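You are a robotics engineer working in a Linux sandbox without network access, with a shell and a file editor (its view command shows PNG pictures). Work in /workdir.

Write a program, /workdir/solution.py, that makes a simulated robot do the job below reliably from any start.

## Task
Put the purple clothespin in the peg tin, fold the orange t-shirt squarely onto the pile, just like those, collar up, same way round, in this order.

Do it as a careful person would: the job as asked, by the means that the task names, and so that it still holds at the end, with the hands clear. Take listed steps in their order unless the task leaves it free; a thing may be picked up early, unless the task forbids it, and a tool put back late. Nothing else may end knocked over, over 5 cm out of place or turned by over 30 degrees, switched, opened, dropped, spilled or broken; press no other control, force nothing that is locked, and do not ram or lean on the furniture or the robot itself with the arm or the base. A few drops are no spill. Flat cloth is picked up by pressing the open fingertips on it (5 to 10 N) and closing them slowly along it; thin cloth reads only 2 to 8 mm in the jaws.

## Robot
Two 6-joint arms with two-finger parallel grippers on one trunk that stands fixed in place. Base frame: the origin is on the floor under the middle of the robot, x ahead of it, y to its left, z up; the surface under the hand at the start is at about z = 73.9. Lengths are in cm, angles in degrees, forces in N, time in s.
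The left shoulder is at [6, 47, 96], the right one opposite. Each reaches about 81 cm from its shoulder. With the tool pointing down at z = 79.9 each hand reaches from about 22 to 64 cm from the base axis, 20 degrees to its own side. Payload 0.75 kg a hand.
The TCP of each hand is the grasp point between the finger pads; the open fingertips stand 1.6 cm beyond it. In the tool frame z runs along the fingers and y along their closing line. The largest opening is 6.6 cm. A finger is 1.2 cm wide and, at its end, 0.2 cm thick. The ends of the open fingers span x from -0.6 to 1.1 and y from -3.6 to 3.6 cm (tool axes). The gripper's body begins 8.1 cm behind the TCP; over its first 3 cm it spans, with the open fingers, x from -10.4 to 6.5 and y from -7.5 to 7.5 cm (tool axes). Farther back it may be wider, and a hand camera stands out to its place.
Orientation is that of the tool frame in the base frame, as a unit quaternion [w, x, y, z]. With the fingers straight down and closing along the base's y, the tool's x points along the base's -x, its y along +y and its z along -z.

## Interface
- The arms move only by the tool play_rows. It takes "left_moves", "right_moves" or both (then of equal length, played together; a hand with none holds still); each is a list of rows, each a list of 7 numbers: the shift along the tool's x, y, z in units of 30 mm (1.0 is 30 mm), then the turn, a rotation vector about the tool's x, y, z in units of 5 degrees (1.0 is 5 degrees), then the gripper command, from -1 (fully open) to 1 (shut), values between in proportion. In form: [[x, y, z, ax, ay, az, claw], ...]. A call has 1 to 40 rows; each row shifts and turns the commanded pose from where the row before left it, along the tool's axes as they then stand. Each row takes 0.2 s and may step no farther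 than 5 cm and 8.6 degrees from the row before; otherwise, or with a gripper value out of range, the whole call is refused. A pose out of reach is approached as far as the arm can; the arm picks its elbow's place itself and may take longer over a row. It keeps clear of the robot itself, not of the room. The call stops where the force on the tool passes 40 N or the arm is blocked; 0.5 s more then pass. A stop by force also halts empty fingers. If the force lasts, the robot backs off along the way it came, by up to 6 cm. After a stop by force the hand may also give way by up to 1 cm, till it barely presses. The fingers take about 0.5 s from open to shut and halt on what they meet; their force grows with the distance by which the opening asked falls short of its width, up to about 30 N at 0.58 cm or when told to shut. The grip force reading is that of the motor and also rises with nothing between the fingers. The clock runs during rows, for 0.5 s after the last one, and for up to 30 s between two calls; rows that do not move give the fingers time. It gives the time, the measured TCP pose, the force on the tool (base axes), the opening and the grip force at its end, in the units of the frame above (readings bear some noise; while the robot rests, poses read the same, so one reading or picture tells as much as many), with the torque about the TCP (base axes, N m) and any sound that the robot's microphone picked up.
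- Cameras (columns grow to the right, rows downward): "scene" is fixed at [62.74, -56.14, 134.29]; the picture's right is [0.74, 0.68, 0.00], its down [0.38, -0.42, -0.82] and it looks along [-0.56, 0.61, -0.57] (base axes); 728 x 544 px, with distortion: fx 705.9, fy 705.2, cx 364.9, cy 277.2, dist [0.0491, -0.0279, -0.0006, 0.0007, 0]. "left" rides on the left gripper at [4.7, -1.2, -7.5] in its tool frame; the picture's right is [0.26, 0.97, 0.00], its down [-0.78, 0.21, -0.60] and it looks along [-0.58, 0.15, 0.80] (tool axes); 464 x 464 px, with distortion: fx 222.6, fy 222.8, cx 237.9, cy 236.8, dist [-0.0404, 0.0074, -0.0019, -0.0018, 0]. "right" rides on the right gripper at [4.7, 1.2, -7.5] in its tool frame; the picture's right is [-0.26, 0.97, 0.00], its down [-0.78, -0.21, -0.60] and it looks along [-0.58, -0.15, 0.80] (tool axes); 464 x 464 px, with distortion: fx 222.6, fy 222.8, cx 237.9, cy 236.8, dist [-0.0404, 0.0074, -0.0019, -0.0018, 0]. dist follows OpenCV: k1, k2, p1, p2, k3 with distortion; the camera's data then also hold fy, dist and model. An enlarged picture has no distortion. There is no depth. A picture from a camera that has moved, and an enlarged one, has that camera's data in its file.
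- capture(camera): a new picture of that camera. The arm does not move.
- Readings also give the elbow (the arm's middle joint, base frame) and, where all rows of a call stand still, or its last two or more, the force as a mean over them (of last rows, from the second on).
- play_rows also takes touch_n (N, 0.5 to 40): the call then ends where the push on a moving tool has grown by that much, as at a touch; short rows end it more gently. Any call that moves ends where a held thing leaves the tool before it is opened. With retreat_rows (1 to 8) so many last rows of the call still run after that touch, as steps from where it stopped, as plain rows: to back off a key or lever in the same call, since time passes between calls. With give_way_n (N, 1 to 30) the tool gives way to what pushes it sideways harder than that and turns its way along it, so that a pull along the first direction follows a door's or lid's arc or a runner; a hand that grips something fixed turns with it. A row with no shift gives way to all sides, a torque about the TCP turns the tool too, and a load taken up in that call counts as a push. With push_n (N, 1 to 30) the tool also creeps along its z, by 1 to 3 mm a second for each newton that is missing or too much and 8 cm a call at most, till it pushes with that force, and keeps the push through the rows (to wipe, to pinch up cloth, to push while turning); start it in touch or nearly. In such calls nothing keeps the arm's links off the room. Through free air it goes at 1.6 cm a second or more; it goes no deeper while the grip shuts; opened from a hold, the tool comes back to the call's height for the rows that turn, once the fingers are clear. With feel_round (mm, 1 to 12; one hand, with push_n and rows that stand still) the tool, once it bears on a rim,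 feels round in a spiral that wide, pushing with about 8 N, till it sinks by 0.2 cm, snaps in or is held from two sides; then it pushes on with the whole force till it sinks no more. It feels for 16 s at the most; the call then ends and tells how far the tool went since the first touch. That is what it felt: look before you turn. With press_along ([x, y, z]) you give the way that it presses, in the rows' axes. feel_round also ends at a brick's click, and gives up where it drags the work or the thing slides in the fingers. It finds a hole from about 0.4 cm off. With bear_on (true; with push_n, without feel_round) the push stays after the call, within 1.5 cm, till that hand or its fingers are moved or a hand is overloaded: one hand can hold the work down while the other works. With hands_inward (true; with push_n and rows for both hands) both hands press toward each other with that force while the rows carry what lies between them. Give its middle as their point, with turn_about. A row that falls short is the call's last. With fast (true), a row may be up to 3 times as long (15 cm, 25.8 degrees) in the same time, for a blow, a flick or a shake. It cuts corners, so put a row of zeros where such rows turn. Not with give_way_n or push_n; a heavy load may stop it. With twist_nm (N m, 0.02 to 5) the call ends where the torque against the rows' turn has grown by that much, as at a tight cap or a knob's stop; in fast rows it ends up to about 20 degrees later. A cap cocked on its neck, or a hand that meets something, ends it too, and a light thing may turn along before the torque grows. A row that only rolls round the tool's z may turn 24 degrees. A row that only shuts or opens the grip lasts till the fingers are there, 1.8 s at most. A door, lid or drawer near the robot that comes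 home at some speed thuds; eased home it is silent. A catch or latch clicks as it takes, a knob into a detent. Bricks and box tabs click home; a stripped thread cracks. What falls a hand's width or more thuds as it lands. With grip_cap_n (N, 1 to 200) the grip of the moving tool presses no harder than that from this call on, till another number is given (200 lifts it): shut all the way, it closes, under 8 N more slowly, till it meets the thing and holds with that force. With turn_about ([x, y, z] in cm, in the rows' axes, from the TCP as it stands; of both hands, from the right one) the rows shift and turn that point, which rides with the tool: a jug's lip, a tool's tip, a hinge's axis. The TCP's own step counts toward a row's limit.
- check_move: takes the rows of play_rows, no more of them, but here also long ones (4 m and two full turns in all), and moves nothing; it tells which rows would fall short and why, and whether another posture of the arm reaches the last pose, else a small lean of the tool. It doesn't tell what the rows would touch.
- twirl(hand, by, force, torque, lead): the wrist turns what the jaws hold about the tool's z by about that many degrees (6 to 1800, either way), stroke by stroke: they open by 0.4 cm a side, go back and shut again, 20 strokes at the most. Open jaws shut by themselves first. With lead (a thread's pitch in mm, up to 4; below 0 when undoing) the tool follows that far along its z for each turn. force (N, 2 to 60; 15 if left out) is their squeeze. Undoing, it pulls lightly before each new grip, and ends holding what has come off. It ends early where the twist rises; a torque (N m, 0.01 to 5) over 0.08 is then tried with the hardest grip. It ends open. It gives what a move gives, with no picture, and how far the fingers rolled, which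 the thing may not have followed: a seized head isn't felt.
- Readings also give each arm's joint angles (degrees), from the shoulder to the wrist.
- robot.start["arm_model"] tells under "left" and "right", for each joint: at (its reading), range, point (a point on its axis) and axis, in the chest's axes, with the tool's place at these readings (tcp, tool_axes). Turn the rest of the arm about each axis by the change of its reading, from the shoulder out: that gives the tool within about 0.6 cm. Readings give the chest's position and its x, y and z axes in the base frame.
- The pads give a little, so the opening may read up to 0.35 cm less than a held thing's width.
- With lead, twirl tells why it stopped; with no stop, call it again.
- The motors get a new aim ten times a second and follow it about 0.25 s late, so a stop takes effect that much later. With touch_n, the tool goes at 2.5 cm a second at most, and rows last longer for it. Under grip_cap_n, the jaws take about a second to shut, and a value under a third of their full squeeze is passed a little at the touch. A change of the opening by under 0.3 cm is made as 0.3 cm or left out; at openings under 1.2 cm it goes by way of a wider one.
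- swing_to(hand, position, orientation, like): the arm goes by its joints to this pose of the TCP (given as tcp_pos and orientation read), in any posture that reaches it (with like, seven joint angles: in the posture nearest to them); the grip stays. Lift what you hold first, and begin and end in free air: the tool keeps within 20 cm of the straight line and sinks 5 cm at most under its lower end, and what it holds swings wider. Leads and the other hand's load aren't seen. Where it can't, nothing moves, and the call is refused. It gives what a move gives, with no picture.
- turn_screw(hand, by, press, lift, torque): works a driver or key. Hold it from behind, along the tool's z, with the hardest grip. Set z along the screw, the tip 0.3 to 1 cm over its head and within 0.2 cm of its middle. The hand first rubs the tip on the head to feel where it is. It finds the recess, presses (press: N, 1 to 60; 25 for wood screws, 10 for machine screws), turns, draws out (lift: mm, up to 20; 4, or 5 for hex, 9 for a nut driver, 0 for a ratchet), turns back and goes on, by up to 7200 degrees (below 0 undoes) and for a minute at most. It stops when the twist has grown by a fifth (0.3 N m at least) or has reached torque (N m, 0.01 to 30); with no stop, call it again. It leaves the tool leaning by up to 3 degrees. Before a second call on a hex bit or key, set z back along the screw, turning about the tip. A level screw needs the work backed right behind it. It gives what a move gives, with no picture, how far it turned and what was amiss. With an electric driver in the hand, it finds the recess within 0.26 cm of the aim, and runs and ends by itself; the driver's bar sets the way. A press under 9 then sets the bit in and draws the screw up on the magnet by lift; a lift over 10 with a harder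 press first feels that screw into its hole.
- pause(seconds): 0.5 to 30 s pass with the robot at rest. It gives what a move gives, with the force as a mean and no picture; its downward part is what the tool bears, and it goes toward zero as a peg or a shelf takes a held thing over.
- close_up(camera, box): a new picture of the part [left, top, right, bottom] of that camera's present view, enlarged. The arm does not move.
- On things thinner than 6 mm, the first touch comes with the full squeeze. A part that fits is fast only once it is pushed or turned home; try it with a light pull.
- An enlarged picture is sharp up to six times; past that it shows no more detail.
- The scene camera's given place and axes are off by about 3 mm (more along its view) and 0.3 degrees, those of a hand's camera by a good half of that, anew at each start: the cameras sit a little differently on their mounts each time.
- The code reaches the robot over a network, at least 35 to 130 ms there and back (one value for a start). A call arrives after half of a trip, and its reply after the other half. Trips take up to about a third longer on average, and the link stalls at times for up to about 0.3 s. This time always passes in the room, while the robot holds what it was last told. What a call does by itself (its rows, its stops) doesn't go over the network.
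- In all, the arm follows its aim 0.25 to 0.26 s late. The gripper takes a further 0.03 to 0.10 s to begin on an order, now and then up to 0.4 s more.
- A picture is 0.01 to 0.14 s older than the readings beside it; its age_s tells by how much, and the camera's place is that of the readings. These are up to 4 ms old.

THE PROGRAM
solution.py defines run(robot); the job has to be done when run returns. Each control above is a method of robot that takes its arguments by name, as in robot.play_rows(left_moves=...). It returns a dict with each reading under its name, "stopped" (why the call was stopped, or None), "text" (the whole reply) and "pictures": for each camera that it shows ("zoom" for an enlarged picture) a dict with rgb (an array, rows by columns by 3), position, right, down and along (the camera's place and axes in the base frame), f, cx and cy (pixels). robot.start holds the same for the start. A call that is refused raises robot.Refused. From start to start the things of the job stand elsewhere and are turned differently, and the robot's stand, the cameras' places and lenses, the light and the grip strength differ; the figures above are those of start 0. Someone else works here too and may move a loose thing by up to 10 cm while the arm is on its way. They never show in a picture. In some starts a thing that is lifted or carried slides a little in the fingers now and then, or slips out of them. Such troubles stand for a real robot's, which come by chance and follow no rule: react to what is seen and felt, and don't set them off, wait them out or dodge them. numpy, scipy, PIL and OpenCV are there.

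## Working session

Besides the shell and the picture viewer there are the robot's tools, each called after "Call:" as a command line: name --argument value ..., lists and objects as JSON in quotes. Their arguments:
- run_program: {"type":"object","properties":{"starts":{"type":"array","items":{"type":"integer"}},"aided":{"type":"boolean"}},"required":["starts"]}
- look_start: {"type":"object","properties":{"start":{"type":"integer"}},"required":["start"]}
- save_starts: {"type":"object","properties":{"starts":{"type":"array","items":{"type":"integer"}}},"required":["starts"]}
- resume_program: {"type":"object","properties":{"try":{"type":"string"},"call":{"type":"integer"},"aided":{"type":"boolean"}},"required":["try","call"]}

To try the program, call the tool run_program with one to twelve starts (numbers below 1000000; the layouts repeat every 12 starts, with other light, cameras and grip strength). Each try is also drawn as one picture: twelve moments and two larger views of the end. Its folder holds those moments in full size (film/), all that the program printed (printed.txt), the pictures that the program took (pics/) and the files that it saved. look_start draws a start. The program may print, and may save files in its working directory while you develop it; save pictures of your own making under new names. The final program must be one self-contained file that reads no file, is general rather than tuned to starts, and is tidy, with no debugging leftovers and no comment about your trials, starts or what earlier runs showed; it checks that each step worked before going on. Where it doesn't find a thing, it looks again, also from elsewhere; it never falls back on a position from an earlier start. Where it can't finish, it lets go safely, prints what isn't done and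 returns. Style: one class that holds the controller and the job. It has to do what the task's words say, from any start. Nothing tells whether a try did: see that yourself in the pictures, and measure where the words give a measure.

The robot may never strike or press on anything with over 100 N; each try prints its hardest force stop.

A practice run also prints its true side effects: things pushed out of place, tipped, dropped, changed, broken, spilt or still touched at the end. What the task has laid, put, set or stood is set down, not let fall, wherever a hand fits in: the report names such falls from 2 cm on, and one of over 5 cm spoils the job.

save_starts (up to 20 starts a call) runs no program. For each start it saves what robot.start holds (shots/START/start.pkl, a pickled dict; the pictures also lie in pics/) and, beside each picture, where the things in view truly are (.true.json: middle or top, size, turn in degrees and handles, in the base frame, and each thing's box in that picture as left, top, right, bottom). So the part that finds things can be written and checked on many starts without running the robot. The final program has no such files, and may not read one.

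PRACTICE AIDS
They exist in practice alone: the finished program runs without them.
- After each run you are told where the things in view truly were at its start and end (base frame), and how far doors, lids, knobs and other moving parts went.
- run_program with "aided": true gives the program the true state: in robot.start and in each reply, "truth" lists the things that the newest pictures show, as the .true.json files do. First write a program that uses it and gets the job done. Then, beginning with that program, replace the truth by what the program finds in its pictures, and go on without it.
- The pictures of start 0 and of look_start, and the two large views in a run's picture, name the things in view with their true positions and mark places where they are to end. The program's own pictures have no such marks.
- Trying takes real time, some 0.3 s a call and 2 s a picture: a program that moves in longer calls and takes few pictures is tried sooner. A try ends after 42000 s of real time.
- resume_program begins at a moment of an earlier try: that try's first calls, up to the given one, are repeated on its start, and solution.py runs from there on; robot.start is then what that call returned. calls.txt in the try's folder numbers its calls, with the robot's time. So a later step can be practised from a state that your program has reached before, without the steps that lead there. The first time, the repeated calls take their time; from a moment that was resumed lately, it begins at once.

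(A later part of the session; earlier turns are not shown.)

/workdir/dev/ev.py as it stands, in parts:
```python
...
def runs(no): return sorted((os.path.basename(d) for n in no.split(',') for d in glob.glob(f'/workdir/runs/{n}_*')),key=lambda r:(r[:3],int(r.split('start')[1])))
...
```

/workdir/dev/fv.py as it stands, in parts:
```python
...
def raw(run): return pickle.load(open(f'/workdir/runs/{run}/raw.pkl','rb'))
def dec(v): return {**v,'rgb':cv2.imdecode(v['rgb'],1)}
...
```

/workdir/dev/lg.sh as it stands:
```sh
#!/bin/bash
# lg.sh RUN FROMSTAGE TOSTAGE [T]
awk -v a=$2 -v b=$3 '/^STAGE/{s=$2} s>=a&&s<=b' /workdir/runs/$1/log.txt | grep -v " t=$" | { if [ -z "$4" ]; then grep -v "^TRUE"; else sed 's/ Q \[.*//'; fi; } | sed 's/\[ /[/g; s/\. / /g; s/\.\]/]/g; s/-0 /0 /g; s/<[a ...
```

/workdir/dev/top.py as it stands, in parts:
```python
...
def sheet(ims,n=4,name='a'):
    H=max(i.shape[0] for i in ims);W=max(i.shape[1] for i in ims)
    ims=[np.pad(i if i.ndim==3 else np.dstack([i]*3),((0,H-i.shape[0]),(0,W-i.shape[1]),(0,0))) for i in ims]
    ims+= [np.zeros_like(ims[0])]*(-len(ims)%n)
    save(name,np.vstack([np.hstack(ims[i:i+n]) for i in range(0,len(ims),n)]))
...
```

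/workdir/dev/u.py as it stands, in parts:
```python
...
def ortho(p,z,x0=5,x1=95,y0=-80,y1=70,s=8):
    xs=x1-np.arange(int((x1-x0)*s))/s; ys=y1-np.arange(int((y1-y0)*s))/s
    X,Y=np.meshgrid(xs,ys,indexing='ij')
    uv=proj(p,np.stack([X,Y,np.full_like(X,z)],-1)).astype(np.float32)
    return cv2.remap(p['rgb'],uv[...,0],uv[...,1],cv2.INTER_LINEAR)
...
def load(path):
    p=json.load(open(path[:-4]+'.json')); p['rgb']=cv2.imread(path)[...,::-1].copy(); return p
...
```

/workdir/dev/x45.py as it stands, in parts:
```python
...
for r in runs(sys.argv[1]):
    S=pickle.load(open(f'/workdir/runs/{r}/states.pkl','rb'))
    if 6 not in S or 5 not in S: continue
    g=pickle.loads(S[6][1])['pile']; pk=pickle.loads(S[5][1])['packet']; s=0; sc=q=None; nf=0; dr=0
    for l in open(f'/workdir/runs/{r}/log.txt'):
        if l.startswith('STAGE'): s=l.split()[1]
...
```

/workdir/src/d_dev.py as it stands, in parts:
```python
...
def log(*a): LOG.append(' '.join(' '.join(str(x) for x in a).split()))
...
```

Call:
run_program --starts '[95004,183601,407402,622803,751204,36005,868806,249607,577208,690009,314410,923411]' --aided true

```text
start 95004: the program ran to its end; ended at 206 s after 186 calls; force stops 0; side effects: none; picture: runs/066_start95004/film.png
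truly, at the start (base frame, cm): purple clothespin middle [25.2, 35.2, 74.5], turned -132.0 degrees; peg tin top [24.5, -24.8, 74.5], turned -178.0 degrees; orange t-shirt middle [44.4, 4.1, 74.3], its own corners (two of the hem, then the upper outer ends) [[22.8, -14.5, 74.2], [19.8, 18.6, 74.3], [53.5, 30.3, 74.3], [58.1, -19.9, 74.4]], the middle of its top edge [64.6, 6.0, 74.2], 100% lying open; clothespin jaw middle [24.6, 35.6, 74.5], turned to -0.0 degrees (shut 0.0, open 14.0); peg tin middle [24.5, -24.8, 76.1], turned -88.0 degrees; mending carton middle [56.0, 63.4, 80.1], turned -90.0 degrees; folded child t-shirt middle [48.1, -40.1, 77.2], turned -72.0 degrees; folded child t-shirt middle [47.9, -39.2, 75.1], turned -75.0 degrees
truly, at the end (base frame, cm): purple clothespin middle [24.6, -25.3, 74.9], turned 175.0 degrees; peg tin top [24.5, -24.8, 74.5], turned -178.0 degrees; orange t-shirt middle [41.0, 1.1, 74.8], its own corners (two of the hem, then the upper outer ends) [[19.1, 2.3, 76.8], [19.1, 3.8, 76.2], [53.1, -6.1, 75.7], [54.3, 4.1, 75.5]], the middle of its top edge [60.5, -0.7, 74.2], 48% lying open; peg tin middle [24.5, -24.8, 76.1], turned -88.0 degrees; clothespin jaw middle [24.6, -24.5, 74.9], turned to -0.0 degrees (shut 0.0, open 14.0); folded child t-shirt middle [48.1, -40.1, 77.2], turned -72.0 degrees; folded child t-shirt middle [47.9, -39.2, 75.1], turned -75.0 degrees
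truly, parts that move: clothespin jaw turns from 0 (shut) to 14 (open) degrees: -0 at the start, -0 to -0 on the way, -0 at the end

start 183601: the program ran to its end; ended at 242 s after 198 calls; force stops 0; side effects: none; picture: runs/066_start183601/film.png
truly, at the start (base frame, cm): purple clothespin middle [29.5, 29.8, 75.2], turned 60.0 degrees; peg tin top [27.1, -44.7, 75.2], turned -179.0 degrees; orange t-shirt middle [47.2, -6.1, 75.0], its own corners (two of the hem, then the upper outer ends) [[22.8, -21.0, 74.9], [25.3, 12.3, 75.0], [60.5, 18.3, 75.1], [56.7, -32.1, 75.1]], the middle of its top edge [67.4, -7.6, 74.9], 100% lying open; folded child t-shirt middle [50.4, -46.2, 77.9], turned -111.0 degrees; folded child t-shirt middle [50.2, -45.8, 75.8], turned -113.0 degrees; peg tin middle [27.1, -44.7, 76.8], turned -89.0 degrees; clothespin jaw middle [30.3, 29.4, 75.2], turned to -0.0 degrees (shut 0.0, open 14.0)
truly, at the end (base frame, cm): purple clothespin middle [27.2, -44.2, 75.6], turned -180.0 degrees; peg tin top [27.1, -44.7, 75.2], turned -179.0 degrees; orange t-shirt middle [42.7, 0.8, 75.5], its own corners (two of the hem, then the upper outer ends) [[21.0, 1.4, 76.1], [20.1, 3.5, 76.5], [53.1, -6.1, 76.7], [55.5, 6.8, 76.0]], the middle of its top edge [62.5, 0.1, 74.9], 50% lying open; clothespin jaw middle [27.1, -43.4, 75.6], turned to -0.0 degrees (shut 0.0, open 14.0); peg tin middle [27.1, -44.7, 76.8], turned -89.0 degrees; folded child t-shirt middle [50.4, -46.2, 77.9], turned -111.0 degrees; folded child t-shirt middle [50.2, -45.8, 75.8], turned -113.0 degrees
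truly, parts that move: clothespin jaw turns from 0 (shut) to 14 (open) degrees: -0 at the start, -0 to -0 on the way, -0 at the end

start 407402: the program ran to its end; ended at 155 s after 134 calls; force stops 0; side effects: none; picture: runs/066_start407402/film.png
truly, at the start (base frame, cm): purple clothespin middle [38.0, 25.7, 75.2], turned -161.0 degrees; peg tin top [33.8, -42.2, 75.1], turned 170.0 degrees; orange t-shirt middle [47.2, -10.3, 74.9], its own corners (two of the hem, then the upper outer ends) [[22.8, -25.1, 74.9], [25.5, 8.1, 74.9], [60.6, 13.9, 75.0], [56.6, -36.4, 75.0]], the middle of its top edge [67.4, -11.9, 74.8], 100% lying open; peg tin middle [33.8, -42.2, 76.7], turned -100.0 degrees; clothespin jaw middle [37.7, 26.4, 75.2], turned to -0.0 degrees (shut 0.0, open 14.0); folded child t-shirt middle [55.9, -51.3, 77.8], turned -122.0 degrees; folded child t-shirt middle [55.8, -50.4, 75.7], turned -125.0 degrees
truly, at the end (base frame, cm): purple clothespin middle [33.6, -42.4, 75.6], turned -179.0 degrees; peg tin top [33.8, -42.2, 75.1], turned 170.0 degrees; orange t-shirt middle [46.7, 11.1, 75.1], its own corners (two of the hem, then the upper outer ends) [[25.6, -4.2, 76.2], [22.6, 24.3, 74.8], [56.9, 35.3, 74.9], [58.5, 4.4, 78.2]], the middle of its top edge [66.5, 10.4, 74.8], 87% lying open; clothespin jaw middle [33.5, -41.6, 75.6], turned to -0.0 degrees (shut 0.0, open 14.0); peg tin middle [33.8, -42.2, 76.7], turned -100.0 degrees
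truly, parts that move: clothespin jaw turns from 0 (shut) to 14 (open) degrees: -0 at the start, -0 to -0 on the way, -0 at the end
Stopped because a side of the t-shirt does not lie folded in. Not done: folding in the t-shirt's first side; folding in its second side

start 622803: the program ran to its end; ended at 204 s after 173 calls; force stops 0; side effects: none; picture: runs/066_start622803/film.png
truly, at the start (base frame, cm): purple clothespin middle [31.1, 38.0, 75.1], turned 16.0 degrees; peg tin top [30.7, -22.7, 75.1], turned 176.0 degrees; orange t-shirt middle [48.1, 8.2, 74.9], its own corners (two of the hem, then the upper outer ends) [[25.9, -9.7, 74.8], [24.0, 23.5, 74.9], [58.1, 34.1, 75.0], [61.0, -16.3, 75.0]], the middle of its top edge [68.3, 9.4, 74.8], 100% lying open; peg tin middle [30.7, -22.7, 76.7], turned -94.0 degrees; clothespin jaw middle [31.4, 37.2, 75.1], turned to -0.0 degrees (shut 0.0, open 14.0); folded child t-shirt middle [56.1, -36.2, 77.8], turned -74.0 degrees; folded child t-shirt middle [56.0, -35.3, 75.7], turned -76.0 degrees
truly, at the end (base frame, cm): purple clothespin middle [30.3, -22.5, 75.5], turned 0.0 degrees; peg tin top [30.7, -22.7, 75.1], turned 176.0 degrees; orange t-shirt middle [47.0, -0.3, 75.4], its own corners (two of the hem, then the upper outer ends) [[29.5, -1.0, 76.1], [25.0, 8.5, 76.0], [49.8, 20.6, 75.2], [57.4, 1.9, 76.3]], the middle of its top edge [65.0, -1.1, 74.8], 62% lying open; peg tin middle [30.7, -22.7, 76.7], turned -94.0 degrees; clothespin jaw middle [30.4, -23.3, 75.5], turned to -0.0 degrees (shut 0.0, open 14.0); folded child t-shirt middle [56.1, -36.2, 77.8], turned -74.0 degrees; folded child t-shirt middle [56.0, -35.3, 75.7], turned -76.0 degrees
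truly, parts that move: clothespin jaw turns from 0 (shut) to 14 (open) degrees: -0 at the start, -0 to -0 on the way, -0 at the end
Stopped because the t-shirt could not be slid into reach. Not done: folding in its second side

start 751204: the program ran to its end; ended at 204 s after 177 calls; force stops 0; side effects: none; picture: runs/066_start751204/film.png
truly, at the start (base frame, cm): purple clothespin middle [37.2, 35.0, 74.1], turned -107.0 degrees; peg tin top [27.3, -31.2, 74.0], turned -174.0 degrees; orange t-shirt middle [44.5, -4.2, 73.8], its own corners (two of the hem, then the upper outer ends) [[21.8, -21.6, 73.8], [20.8, 11.7, 73.8], [55.1, 21.4, 73.9], [56.7, -29.0, 73.9]], the middle of its top edge [64.7, -3.5, 73.8], 100% lying open; peg tin middle [27.3, -31.2, 75.6], turned -84.0 degrees; clothespin jaw middle [36.4, 35.2, 74.1], turned to -0.0 degrees (shut 0.0, open 14.0); folded child t-shirt middle [49.1, -44.4, 76.7], turned -74.0 degrees; folded child t-shirt middle [48.9, -43.5, 74.6], turned -77.0 degrees
truly, at the end (base frame, cm): purple clothespin middle [26.8, -30.9, 74.5], turned -4.0 degrees; peg tin top [27.3, -31.2, 74.0], turned -174.0 degrees; orange t-shirt middle [42.7, 1.4, 74.3], its own corners (two of the hem, then the upper outer ends) [[20.7, -1.5, 75.6], [19.4, 5.4, 74.7], [53.4, -4.8, 75.5], [53.3, 7.1, 75.0]], the middle of its top edge [62.8, 2.4, 73.8], 52% lying open; peg tin middle [27.3, -31.2, 75.6], turned -84.0 degrees; clothespin jaw middle [26.8, -31.7, 74.5], turned to -0.0 degrees (shut 0.0, open 14.0); folded child t-shirt middle [49.1, -44.4, 76.7], turned -74.0 degrees; folded child t-shirt middle [48.9, -43.5, 74.6], turned -77.0 degrees
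truly, parts that move: clothespin jaw turns from 0 (shut) to 14 (open) degrees: -0 at the start, -0 to 1.2 on the way, -0 at the end

start 36005: the program ran to its end; ended at 221 s after 187 calls; force stops 0; side effects: none; picture: runs/066_start36005/film.png
truly, at the start (base frame, cm): purple clothespin middle [26.3, 36.7, 75.4], turned -52.0 degrees; peg tin top [33.4, -22.3, 75.3], turned -174.0 degrees; orange t-shirt middle [49.7, 8.4, 75.1], its own corners (two of the hem, then the upper outer ends) [[28.3, -10.5, 75.1], [25.0, 22.7, 75.1], [58.6, 34.7, 75.2], [63.6, -15.6, 75.2]], the middle of its top edge [69.8, 10.4, 75.1], 100% lying open; peg tin middle [33.4, -22.3, 76.9], turned -84.0 degrees; clothespin jaw middle [25.7, 36.2, 75.4], turned to -0.0 degrees (shut 0.0, open 14.0); folded child t-shirt middle [56.6, -28.0, 78.0], turned -86.0 degrees; folded child t-shirt middle [56.4, -27.9, 75.9], turned -89.0 degrees
truly, at the end (base frame, cm): purple clothespin middle [33.3, -22.3, 75.8], turned 0.0 degrees; peg tin top [33.4, -22.3, 75.3], turned -174.0 degrees; orange t-shirt middle [42.3, 4.4, 75.4], its own corners (two of the hem, then the upper outer ends) [[20.5, 2.5, 74.7], [20.8, 5.3, 72.8], [52.9, -1.8, 77.1], [54.4, 10.5, 76.3]], the middle of its top edge [62.2, 5.9, 75.1], 48% lying open; peg tin middle [33.4, -22.3, 76.9], turned -84.0 degrees; clothespin jaw middle [33.4, -23.1, 75.8], turned to -0.0 degrees (shut 0.0, open 14.0); folded child t-shirt middle [56.6, -28.0, 78.0], turned -86.0 degrees; folded child t-shirt middle [56.4, -27.9, 75.9], turned -89.0 degrees
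truly, parts that move: clothespin jaw turns from 0 (shut) to 14 (open) degrees: -0 at the start, -0 to -0 on the way, -0 at the end

start 868806: the program ran to its end; ended at 141 s after 128 calls; force stops 0; side effects: none; picture: runs/066_start868806/film.png
truly, at the start (base frame, cm): purple clothespin middle [44.2, 34.0, 74.7], turned -143.0 degrees; peg tin top [24.6, -33.2, 74.6], turned 168.0 degrees; orange t-shirt middle [45.9, 3.0, 74.4], its own corners (two of the hem, then the upper outer ends) [[23.6, -14.9, 74.4], [21.8, 18.4, 74.4], [56.0, 28.8, 74.5], [58.7, -21.6, 74.5]], the middle of its top edge [66.1, 4.1, 74.4], 100% lying open; clothespin jaw middle [43.6, 34.6, 74.7], turned to -0.0 degrees (shut 0.0, open 14.0); peg tin middle [24.6, -33.2, 76.2], turned -102.0 degrees; folded child t-shirt middle [53.0, -40.2, 77.3], turned -66.0 degrees; folded child t-shirt middle [52.7, -40.0, 75.2], turned -68.0 degrees
truly, at the end (base frame, cm): purple clothespin middle [24.7, -33.1, 75.1], turned -178.0 degrees; peg tin top [24.6, -33.2, 74.6], turned 168.0 degrees; orange t-shirt middle [42.6, 2.8, 74.7], its own corners (two of the hem, then the upper outer ends) [[22.0, -14.3, 74.4], [20.3, 17.6, 75.1], [54.5, 26.1, 74.8], [47.7, -4.5, 77.6]], the middle of its top edge [62.8, 1.0, 74.4], 88% lying open; clothespin jaw middle [24.5, -32.3, 75.1], turned to -0.0 degrees (shut 0.0, open 14.0); peg tin middle [24.6, -33.2, 76.2], turned -102.0 degrees; folded child t-shirt middle [53.0, -40.2, 77.3], turned -66.0 degrees; folded child t-shirt middle [52.7, -40.0, 75.2], turned -68.0 degrees
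truly, parts that move: clothespin jaw turns from 0 (shut) to 14 (open) degrees: -0 at the start, -0 to -0 on the way, -0 at the end
Stopped because a side of the t-shirt does not lie folded in. Not done: folding in its second side

start 249607: the program ran to its end; ended at 197 s after 178 calls; force stops 0; side effects: none; picture: runs/066_start249607/film.png
truly, at the start (base frame, cm): purple clothespin middle [34.4, 32.3, 75.0], turned 114.0 degrees; peg tin top [26.0, -37.4, 75.0], turned 167.0 degrees; orange t-shirt middle [43.0, 0.4, 74.8], its own corners (two of the hem, then the upper outer ends) [[19.7, -16.0, 74.7], [20.1, 17.3, 74.8], [54.8, 25.5, 74.8], [54.2, -25.0, 74.9]], the middle of its top edge [63.3, 0.2, 74.7], 100% lying open; clothespin jaw middle [35.1, 32.8, 75.0], turned to -0.0 degrees (shut 0.0, open 14.0); peg tin middle [26.0, -37.4, 76.6], turned -103.0 degrees; folded child t-shirt middle [48.7, -42.5, 77.7], turned -93.0 degrees; folded child t-shirt middle [48.5, -42.4, 75.6], turned -95.0 degrees
truly, at the end (base frame, cm): purple clothespin middle [25.6, -37.2, 75.4], turned -176.0 degrees; peg tin top [26.1, -37.4, 75.0], turned 167.0 degrees; orange t-shirt middle [45.6, -1.0, 75.2], its own corners (two of the hem, then the upper outer ends) [[24.8, -4.9, 75.5], [23.6, 7.2, 76.3], [51.0, 2.5, 76.5], [56.0, 3.5, 75.8]], the middle of its top edge [65.2, -0.2, 74.7], 60% lying open; clothespin jaw middle [25.5, -36.4, 75.4], turned to -0.0 degrees (shut 0.0, open 14.0); peg tin middle [26.1, -37.4, 76.6], turned -103.0 degrees; folded child t-shirt middle [48.7, -42.5, 77.7], turned -93.0 degrees; folded child t-shirt middle [48.5, -42.4, 75.6], turned -95.0 degrees
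truly, parts that move: clothespin jaw turns from 0 (shut) to 14 (open) degrees: -0 at the start, -0 to -0 on the way, -0 at the end
Stopped because the t-shirt could not be slid into reach. Not done: folding in its second side

start 577208: the program ran to its end; ended at 215 s after 182 calls; force stops 0; side effects: none; picture: runs/066_start577208/film.png
truly, at the start (base frame, cm): purple clothespin middle [28.4, 46.8, 74.3], turned -62.0 degrees; peg tin top [30.3, -25.0, 74.3], turned 168.0 degrees; orange t-shirt middle [50.4, 11.2, 74.1], its own corners (two of the hem, then the upper outer ends) [[29.0, -7.8, 74.0], [25.6, 25.4, 74.1], [59.2, 37.5, 74.1], [64.4, -12.8, 74.2]], the middle of its top edge [70.5, 13.3, 74.0], 100% lying open; clothespin jaw middle [27.7, 46.4, 74.3], turned to -0.0 degrees (shut 0.0, open 14.0); peg tin middle [30.3, -25.0, 75.9], turned -102.0 degrees
truly, at the end (base frame, cm): purple clothespin middle [30.1, -24.3, 74.7], turned 2.0 degrees; peg tin top [30.3, -25.2, 74.3], turned 168.0 degrees; orange t-shirt middle [47.1, 1.8, 74.6], its own corners (two of the hem, then the upper outer ends) [[29.5, -2.2, 75.9], [26.8, 10.3, 74.8], [47.7, 22.4, 74.3], [55.5, 4.4, 75.6]], the middle of its top edge [64.9, 2.7, 74.0], 61% lying open; peg tin middle [30.3, -25.2, 75.9], turned -102.0 degrees; clothespin jaw middle [30.2, -25.1, 74.7], turned to -0.0 degrees (shut 0.0, open 14.0); folded child t-shirt middle [55.1, -36.7, 77.0], turned -98.0 degrees; folded child t-shirt middle [54.9, -36.9, 74.8], turned -100.0 degrees
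truly, parts that move: clothespin jaw turns from 0 (shut) to 14 (open) degrees: -0 at the start, -0 to -0 on the way, -0 at the end
Stopped because the t-shirt could not be slid into reach. Not done: folding in its second side

start 690009: the program ran to its end; ended at 225 s after 181 calls; force stops 0; side effects: none; picture: runs/066_start690009/film.png
truly, at the start (base frame, cm): purple clothespin middle [38.7, 24.7, 75.2], turned -160.0 degrees; peg tin top [31.1, -35.1, 75.2], turned -177.0 degrees; orange t-shirt middle [43.0, -3.7, 75.0], its own corners (two of the hem, then the upper outer ends) [[21.6, -22.5, 74.9], [18.4, 10.6, 75.0], [52.0, 22.5, 75.0], [56.9, -27.7, 75.0]], the middle of its top edge [63.2, -1.8, 74.9], 100% lying open; peg tin middle [31.1, -35.1, 76.7], turned -87.0 degrees; folded child t-shirt middle [54.0, -44.1, 77.9], turned -100.0 degrees; clothespin jaw middle [38.3, 25.4, 75.2], turned to -0.0 degrees (shut 0.0, open 14.0); folded child t-shirt middle [53.8, -43.8, 75.7], turned -103.0 degrees
truly, at the end (base frame, cm): purple clothespin middle [31.5, -35.1, 75.6], turned 176.0 degrees; peg tin top [31.1, -35.1, 75.2], turned -177.0 degrees; orange t-shirt middle [43.0, 0.8, 75.4], its own corners (two of the hem, then the upper outer ends) [[20.5, -1.1, 76.3], [21.4, 1.4, 76.1], [53.7, -5.2, 76.4], [53.6, 5.7, 76.4]], the middle of its top edge [63.0, 0.7, 74.9], 51% lying open; clothespin jaw middle [31.5, -34.3, 75.6], turned to -0.0 degrees (shut 0.0, open 14.0); peg tin middle [31.1, -35.1, 76.7], turned -87.0 degrees; folded child t-shirt middle [54.0, -44.1, 77.9], turned -100.0 degrees; folded child t-shirt middle [53.8, -43.8, 75.7], turned -103.0 degrees
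truly, parts that move: clothespin jaw turns from 0 (shut) to 14 (open) degrees: -0 at the start, -0 to -0 on the way, -0 at the end

start 314410: the program ran to its end; ended at 204 s after 170 calls; force stops 0; side effects: none; picture: runs/066_start314410/film.png
truly, at the start (base frame, cm): purple clothespin middle [29.4, 30.2, 75.4], turned 17.0 degrees; peg tin top [32.8, -28.8, 75.3], turned -163.0 degrees; orange t-shirt middle [49.9, 10.9, 75.1], its own corners (two of the hem, then the upper outer ends) [[26.8, -5.9, 75.1], [26.6, 27.4, 75.1], [61.1, 36.2, 75.2], [61.5, -14.3, 75.2]], the middle of its top edge [70.1, 11.0, 75.0], 100% lying open; clothespin jaw middle [29.7, 29.5, 75.4], turned to -0.0 degrees (shut 0.0, open 14.0); peg tin middle [32.8, -28.8, 76.9], turned -73.0 degrees; folded child t-shirt middle [57.8, -32.6, 78.0], turned -80.0 degrees; folded child t-shirt middle [57.7, -31.7, 75.9], turned -83.0 degrees
truly, at the end (base frame, cm): purple clothespin middle [32.6, -27.4, 75.8], turned 9.0 degrees; peg tin top [32.8, -28.8, 75.3], turned -163.0 degrees; orange t-shirt middle [43.0, 1.7, 75.6], its own corners (two of the hem, then the upper outer ends) [[20.5, 0.7, 75.2], [20.9, 2.2, 76.3], [53.7, -4.8, 77.7], [54.5, 8.3, 76.7]], the middle of its top edge [63.0, 1.0, 75.0], 47% lying open; peg tin middle [32.8, -28.8, 76.9], turned -73.0 degrees; clothespin jaw middle [32.9, -28.2, 75.8], turned to -0.0 degrees (shut 0.0, open 14.0); folded child t-shirt middle [57.8, -32.6, 78.0], turned -80.0 degrees; folded child t-shirt middle [57.7, -31.7, 75.9], turned -83.0 degrees
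truly, parts that move: clothespin jaw turns from 0 (shut) to 14 (open) degrees: -0 at the start, -0 to 0.2 on the way, -0 at the end

start 923411: the program ran to its end; ended at 221 s after 188 calls; force stops 0; side effects: none; picture: runs/066_start923411/film.png
truly, at the start (base frame, cm): purple clothespin middle [52.8, 24.0, 74.8], turned 88.0 degrees; peg tin top [33.3, -41.8, 74.7], turned 179.0 degrees; orange t-shirt middle [50.6, -12.0, 74.5], its own corners (two of the hem, then the upper outer ends) [[26.6, -27.5, 74.5], [28.3, 5.8, 74.5], [63.4, 12.6, 74.6], [60.7, -37.8, 74.6]], the middle of its top edge [70.8, -13.1, 74.5], 100% lying open; peg tin middle [33.3, -41.8, 76.3], turned -91.0 degrees; clothespin jaw middle [53.6, 24.1, 74.8], turned to -0.0 degrees (shut 0.0, open 14.0); folded child t-shirt middle [54.3, -55.1, 77.4], turned -87.0 degrees; folded child t-shirt middle [54.3, -54.3, 75.3], turned -90.0 degrees
truly, at the end (base frame, cm): purple clothespin middle [33.3, -42.2, 75.2], turned -177.0 degrees; peg tin top [33.3, -41.8, 74.7], turned 179.0 degrees; orange t-shirt middle [45.6, 1.6, 75.0], its own corners (two of the hem, then the upper outer ends) [[26.2, -8.0, 76.0], [25.2, -0.6, 75.7], [52.5, 22.8, 74.9], [56.2, 6.5, 75.6]], the middle of its top edge [65.3, 0.2, 74.5], 62% lying open; peg tin middle [33.3, -41.8, 76.3], turned -91.0 degrees; clothespin jaw middle [33.2, -41.4, 75.2], turned to -0.0 degrees (shut 0.0, open 14.0)
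truly, parts that move: clothespin jaw turns from 0 (shut) to 14 (open) degrees: -0 at the start, -0 to -0 on the way, -0 at the end
Stopped because the t-shirt could not be slid into reach. Not done: folding in its second side
```

```bash
cd /workdir/dev && cat > x63.py <<'E'
"""x63.py RUNNO|RUN.. STAGE: scene orthos after an injected loss"""
from ev import *
T=[]; st=int(sys.argv[-1]); N=7
for r in ([a for a in sys.argv[1:] if 'start' in a] or runs(sys.argv[1])):
    L=open(f'/workdir/runs/{r}/log.txt').read().split('\n'); S=pickle.load(open(f'/workdir/runs/{r}/states.pkl','rb'))
    inj=[i for i,l in enumerate(L) if l.startswith(f'INJECT {st}')]
    if not inj: continue
    n0=int(L[inj[0]+1].split()[0]); n1=S[st+1][0] if st+1 in S else 9999
    row=[]
    for k,v in raw(r):
        if isinstance(k,int) and n0<=k<=n1 and 'pic' in v and v['pic']['f']>500:
            im=ortho(dec(v['pic']),74.8,14,72,-34,40,s=3.1); cv2.putText(im,f"{r[9:]} {L[inj[0]][9:]}" if not row else str(k),(3,12),0,.45,(255,255,255)); row.append(im)
    row=row[:N]; T+=row+[0*row[0]]*(N-len(row))
sheet(T,N)
E
python3 x63.py 066 1; grep -h CWD ../runs/066_start36005/log.txt
```

```text
CWD /workdir/runs/066_start36005
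```

View /workdir/pics/a.png

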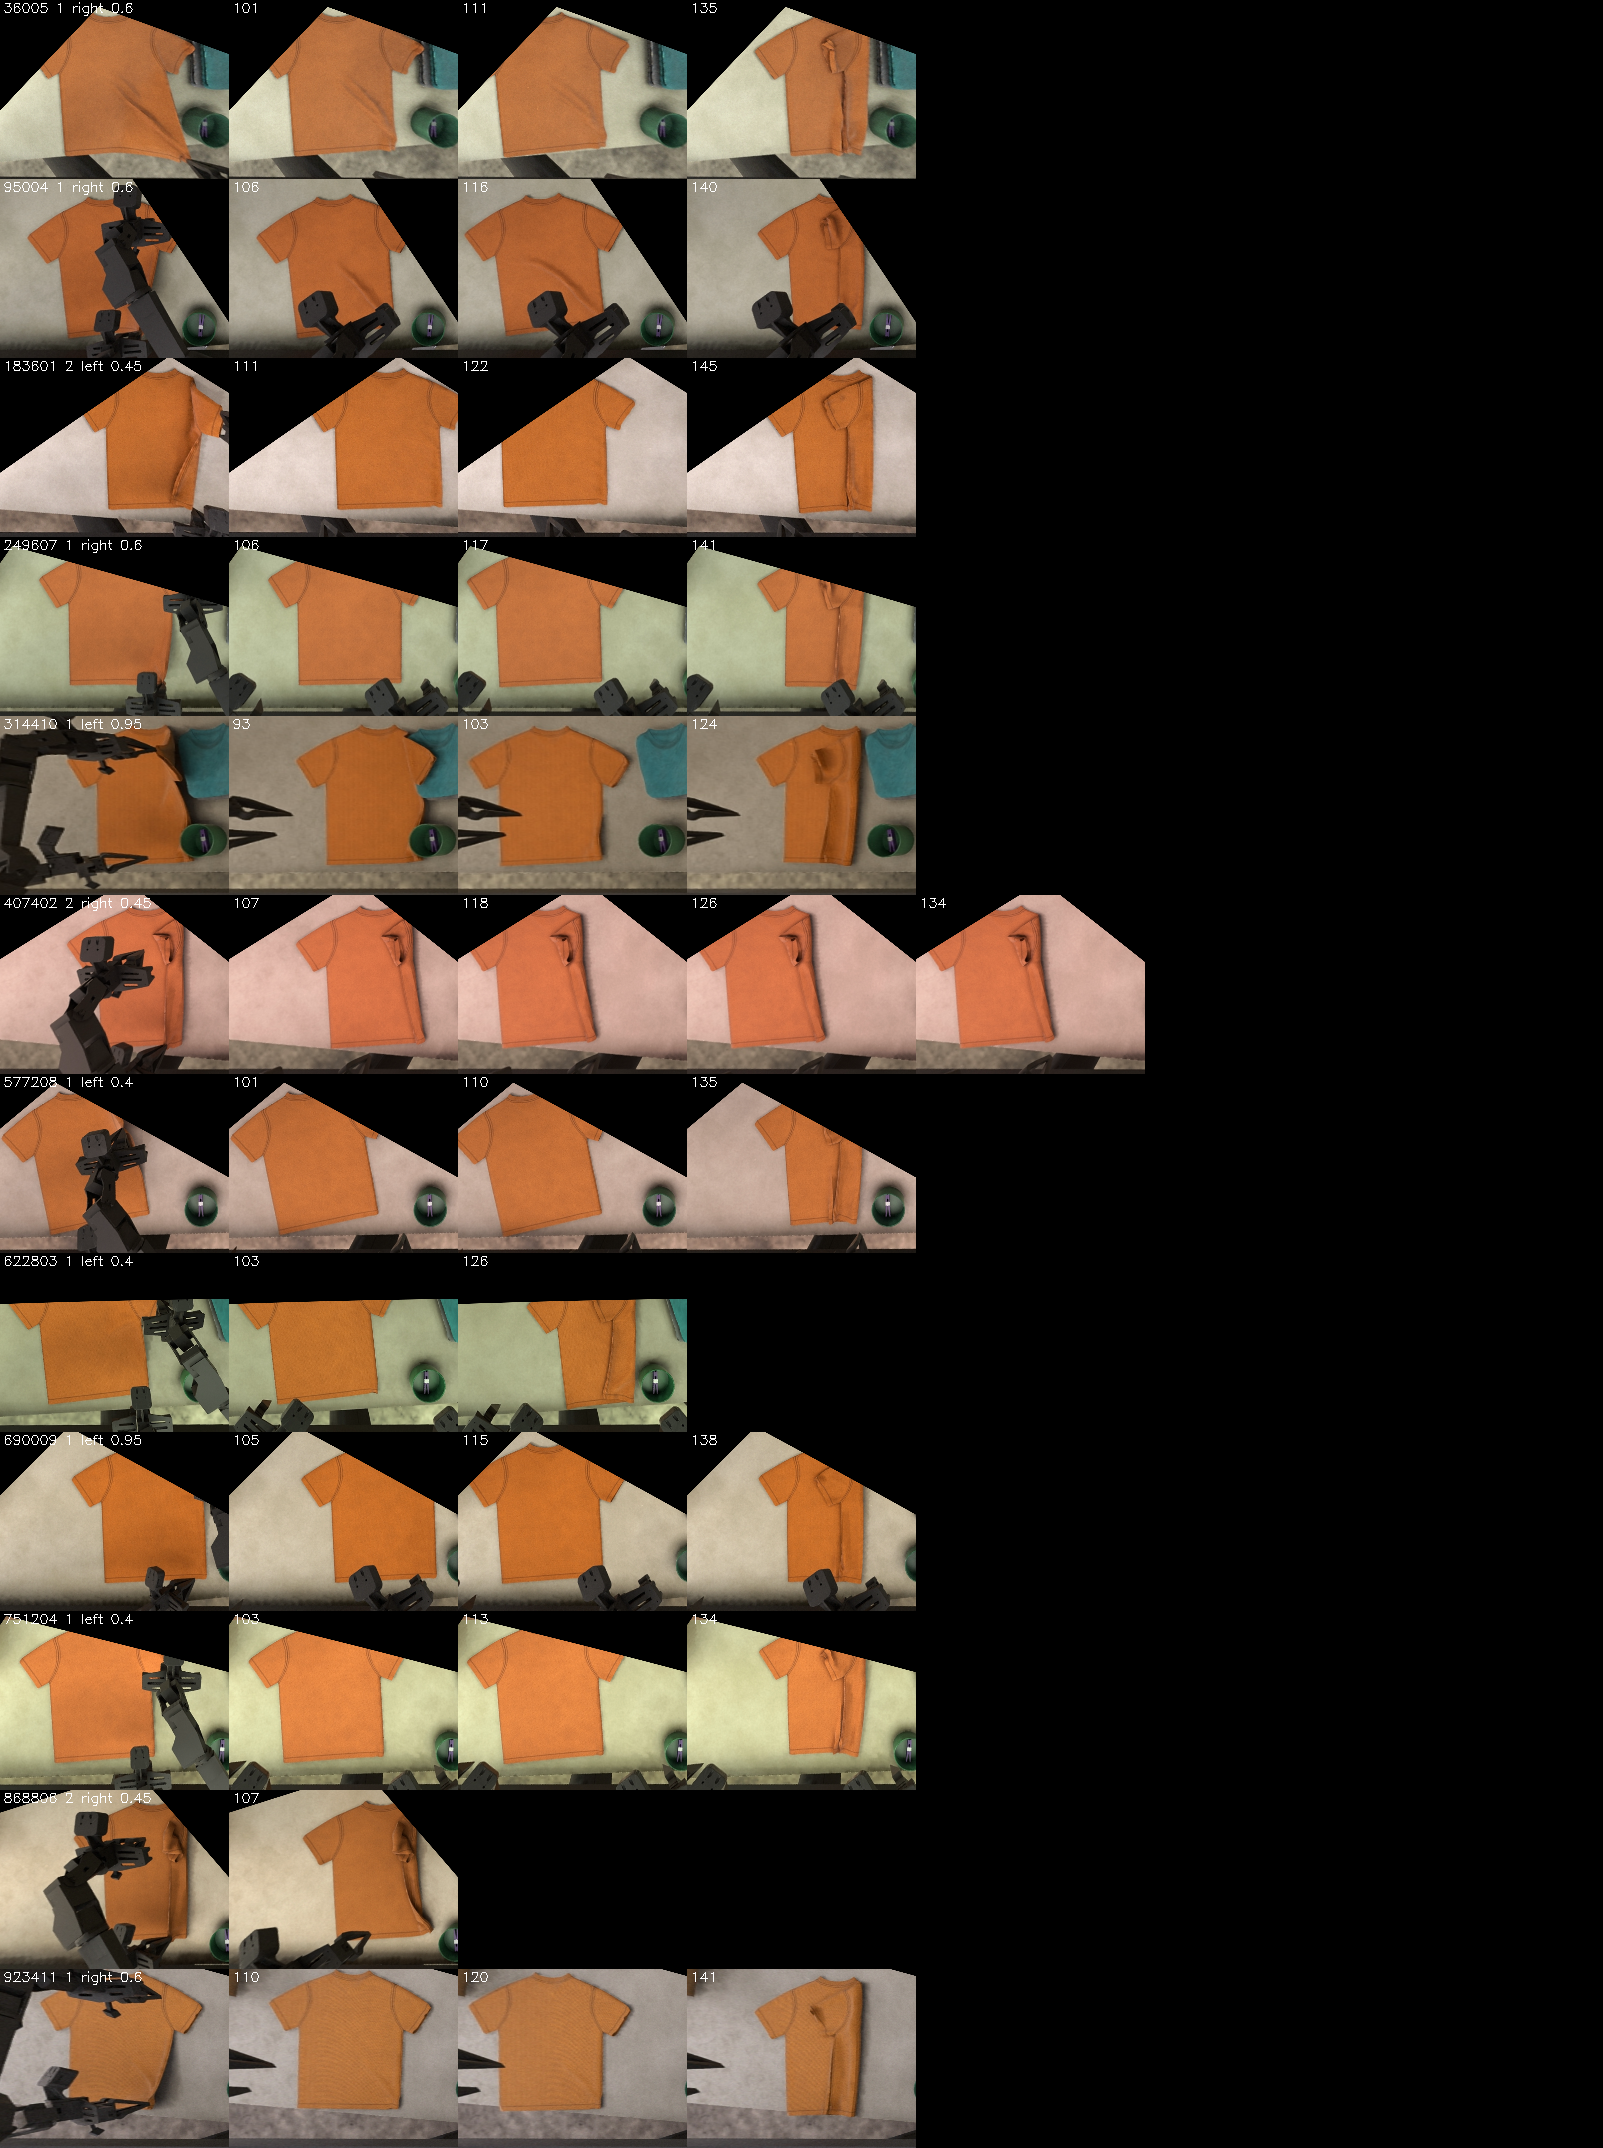

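```bash
cd /workdir/dev && sed -i 's/N=7/N=4/; s/^sheet(T,N)/sheet(T,2*N)/; s/14,72,-34,40,s=3.1/12,72,-26,36,s=3.2/' x63.py && python3 x63.py 066 2; for r in 622803 249607 577208 923411; do echo == $r; ./lg.sh 066_start$r 2 2 | awk '/INJECT/{p=1} p' | grep -E "INJECT|FIT|drag|LM" | cut -c1-150; done
```

```text
== 622803
INJECT 2 2 right 0.3
FIT shirt [17.1 3.9 -2.4 -1 7.6 10.7 1 13.1 16.2] cov 0.92 out 0.05 guess [19.4 1.5 -0.7]
FIT shirt [19.1 1 -0.2 -1 5.4 10.4] cov 1.00 out 0.00 guess [23.6 -11.4 6.5]
158 drag t=188.5 | r [44.7 -7.2 75 ] d=[-0.5 1.4 0.5] l=4 F=[2 3 5] g=2.18/0
FIT shirt [21.9 -11.8 12.6 -1 3.6 10.8] cov 1.00 out 0.00 guess [24 -7.4 -0.2]
168 drag t=200.6 | r [45 -1.4 75 ] d=[0.5 0 0.5] l=2 F=[-4 -4 4] g=2.16/0
FIT shirt [24.6 -9.2 12.1 -1 1 11.3] cov 0.97 out 0.02 guess [24 -7.4 12.6]
FIT shirt [21.2 -9.9 10.6 -1 -0.6 10.2] cov 0.95 out 0.00 guess [21.9 -11.8 12.6]
== 249607
INJECT 2 2 left 0.4
FIT shirt [18.2 2.7 -1.8 -1 9.2 9.2 1 11.9 12 ] cov 1.00 out 0.00 guess [19.4 1.5 -0.7]
FIT shirt [20 -1.8 -2 -1 4.9 4.8] cov 0.72 out 0.00 guess [23.2 -8.7 0.2]
173 drag t=193.9 | r [44.5 -6.8 75.2] d=[-0.4 2 0.4] l=3 F=[1 5 7] g=2.17/0
FIT shirt [23.4 -7.1 -5 -1 5.6 -0.5] cov 0.77 out 0.00 guess [23.4 -7.4 -2 ]
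FIT shirt [23.3 -7.1 -5.1 -1 5.6 -0.6] cov 0.77 out 0.00 guess [20 -1.8 -2 ]
== 577208
INJECT 2 2 right 0.3
FIT shirt [17.5 3.2 0.3 -1 9.3 10.2 1 14.1 15.6] cov 0.90 out 0.05 guess [19.4 1.5 -0.7]
FIT shirt [18.5 1.1 1.4 -1 7.3 9.4] cov 1.00 out 0.00 guess [24 -10.4 5 ]
167 drag t=198.8 | r [45.2 -6.2 74.1] d=[-0.5 1.6 0.6] l=5 F=[1 5 7] g=2.18/0
FIT shirt [23 -11.8 16.9 -1 6.6 9 ] cov 0.90 out 0.00 guess [24.4 -7.4 1.4]
177 drag t=211.0 | r [44.8 0.1 74.1] d=[0.5 0 0.5] l=6 F=[-4 -6 3] g=2.24/0
FIT shirt [22.5 -9 13.1 -1 0.7 9.8] cov 0.91 out 0.00 guess [24.4 -7.4 16.9]
FIT shirt [22.5 -9 13.2 -1 0.7 9.8] cov 0.91 out 0.00 guess [23 -11.8 16.9]
== 923411
INJECT 2 2 right 0.3
FIT shirt [18.8 0.6 1.6 -1 7.4 10.1 1 10.8 17.7] cov 0.91 out 0.04 guess [19.4 1.5 -0.7]
FIT shirt [18.9 -0.1 0.1 -1 6.4 8.4] cov 0.93 out 0.00 guess [24.1 -9.2 0.6]
173 drag t=204.5 | r [44.6 -7.1 74.8] d=[-0.6 1.4 0.4] l=2 F=[2 5 6] g=2.18/0
FIT shirt [25.9 -13.8 18 -1 4.3 9.1] cov 0.99 out 0.00 guess [24 -7.4 0.1]
183 drag t=217.4 | r [42.8 0.2 74.9] d=[0.4 -0.2 0.6] l=4 F=[-2 -5 4] g=2.22/0
FIT shirt [27 -10.6 16 -1 2.4 7.4] cov 0.77 out 0.01 guess [24 -7.4 18 ]
FIT shirt [27 -10.6 16.1 -1 2.4 7.4] cov 0.77 out 0.01 guess [25.9 -13.8 18 ]
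```

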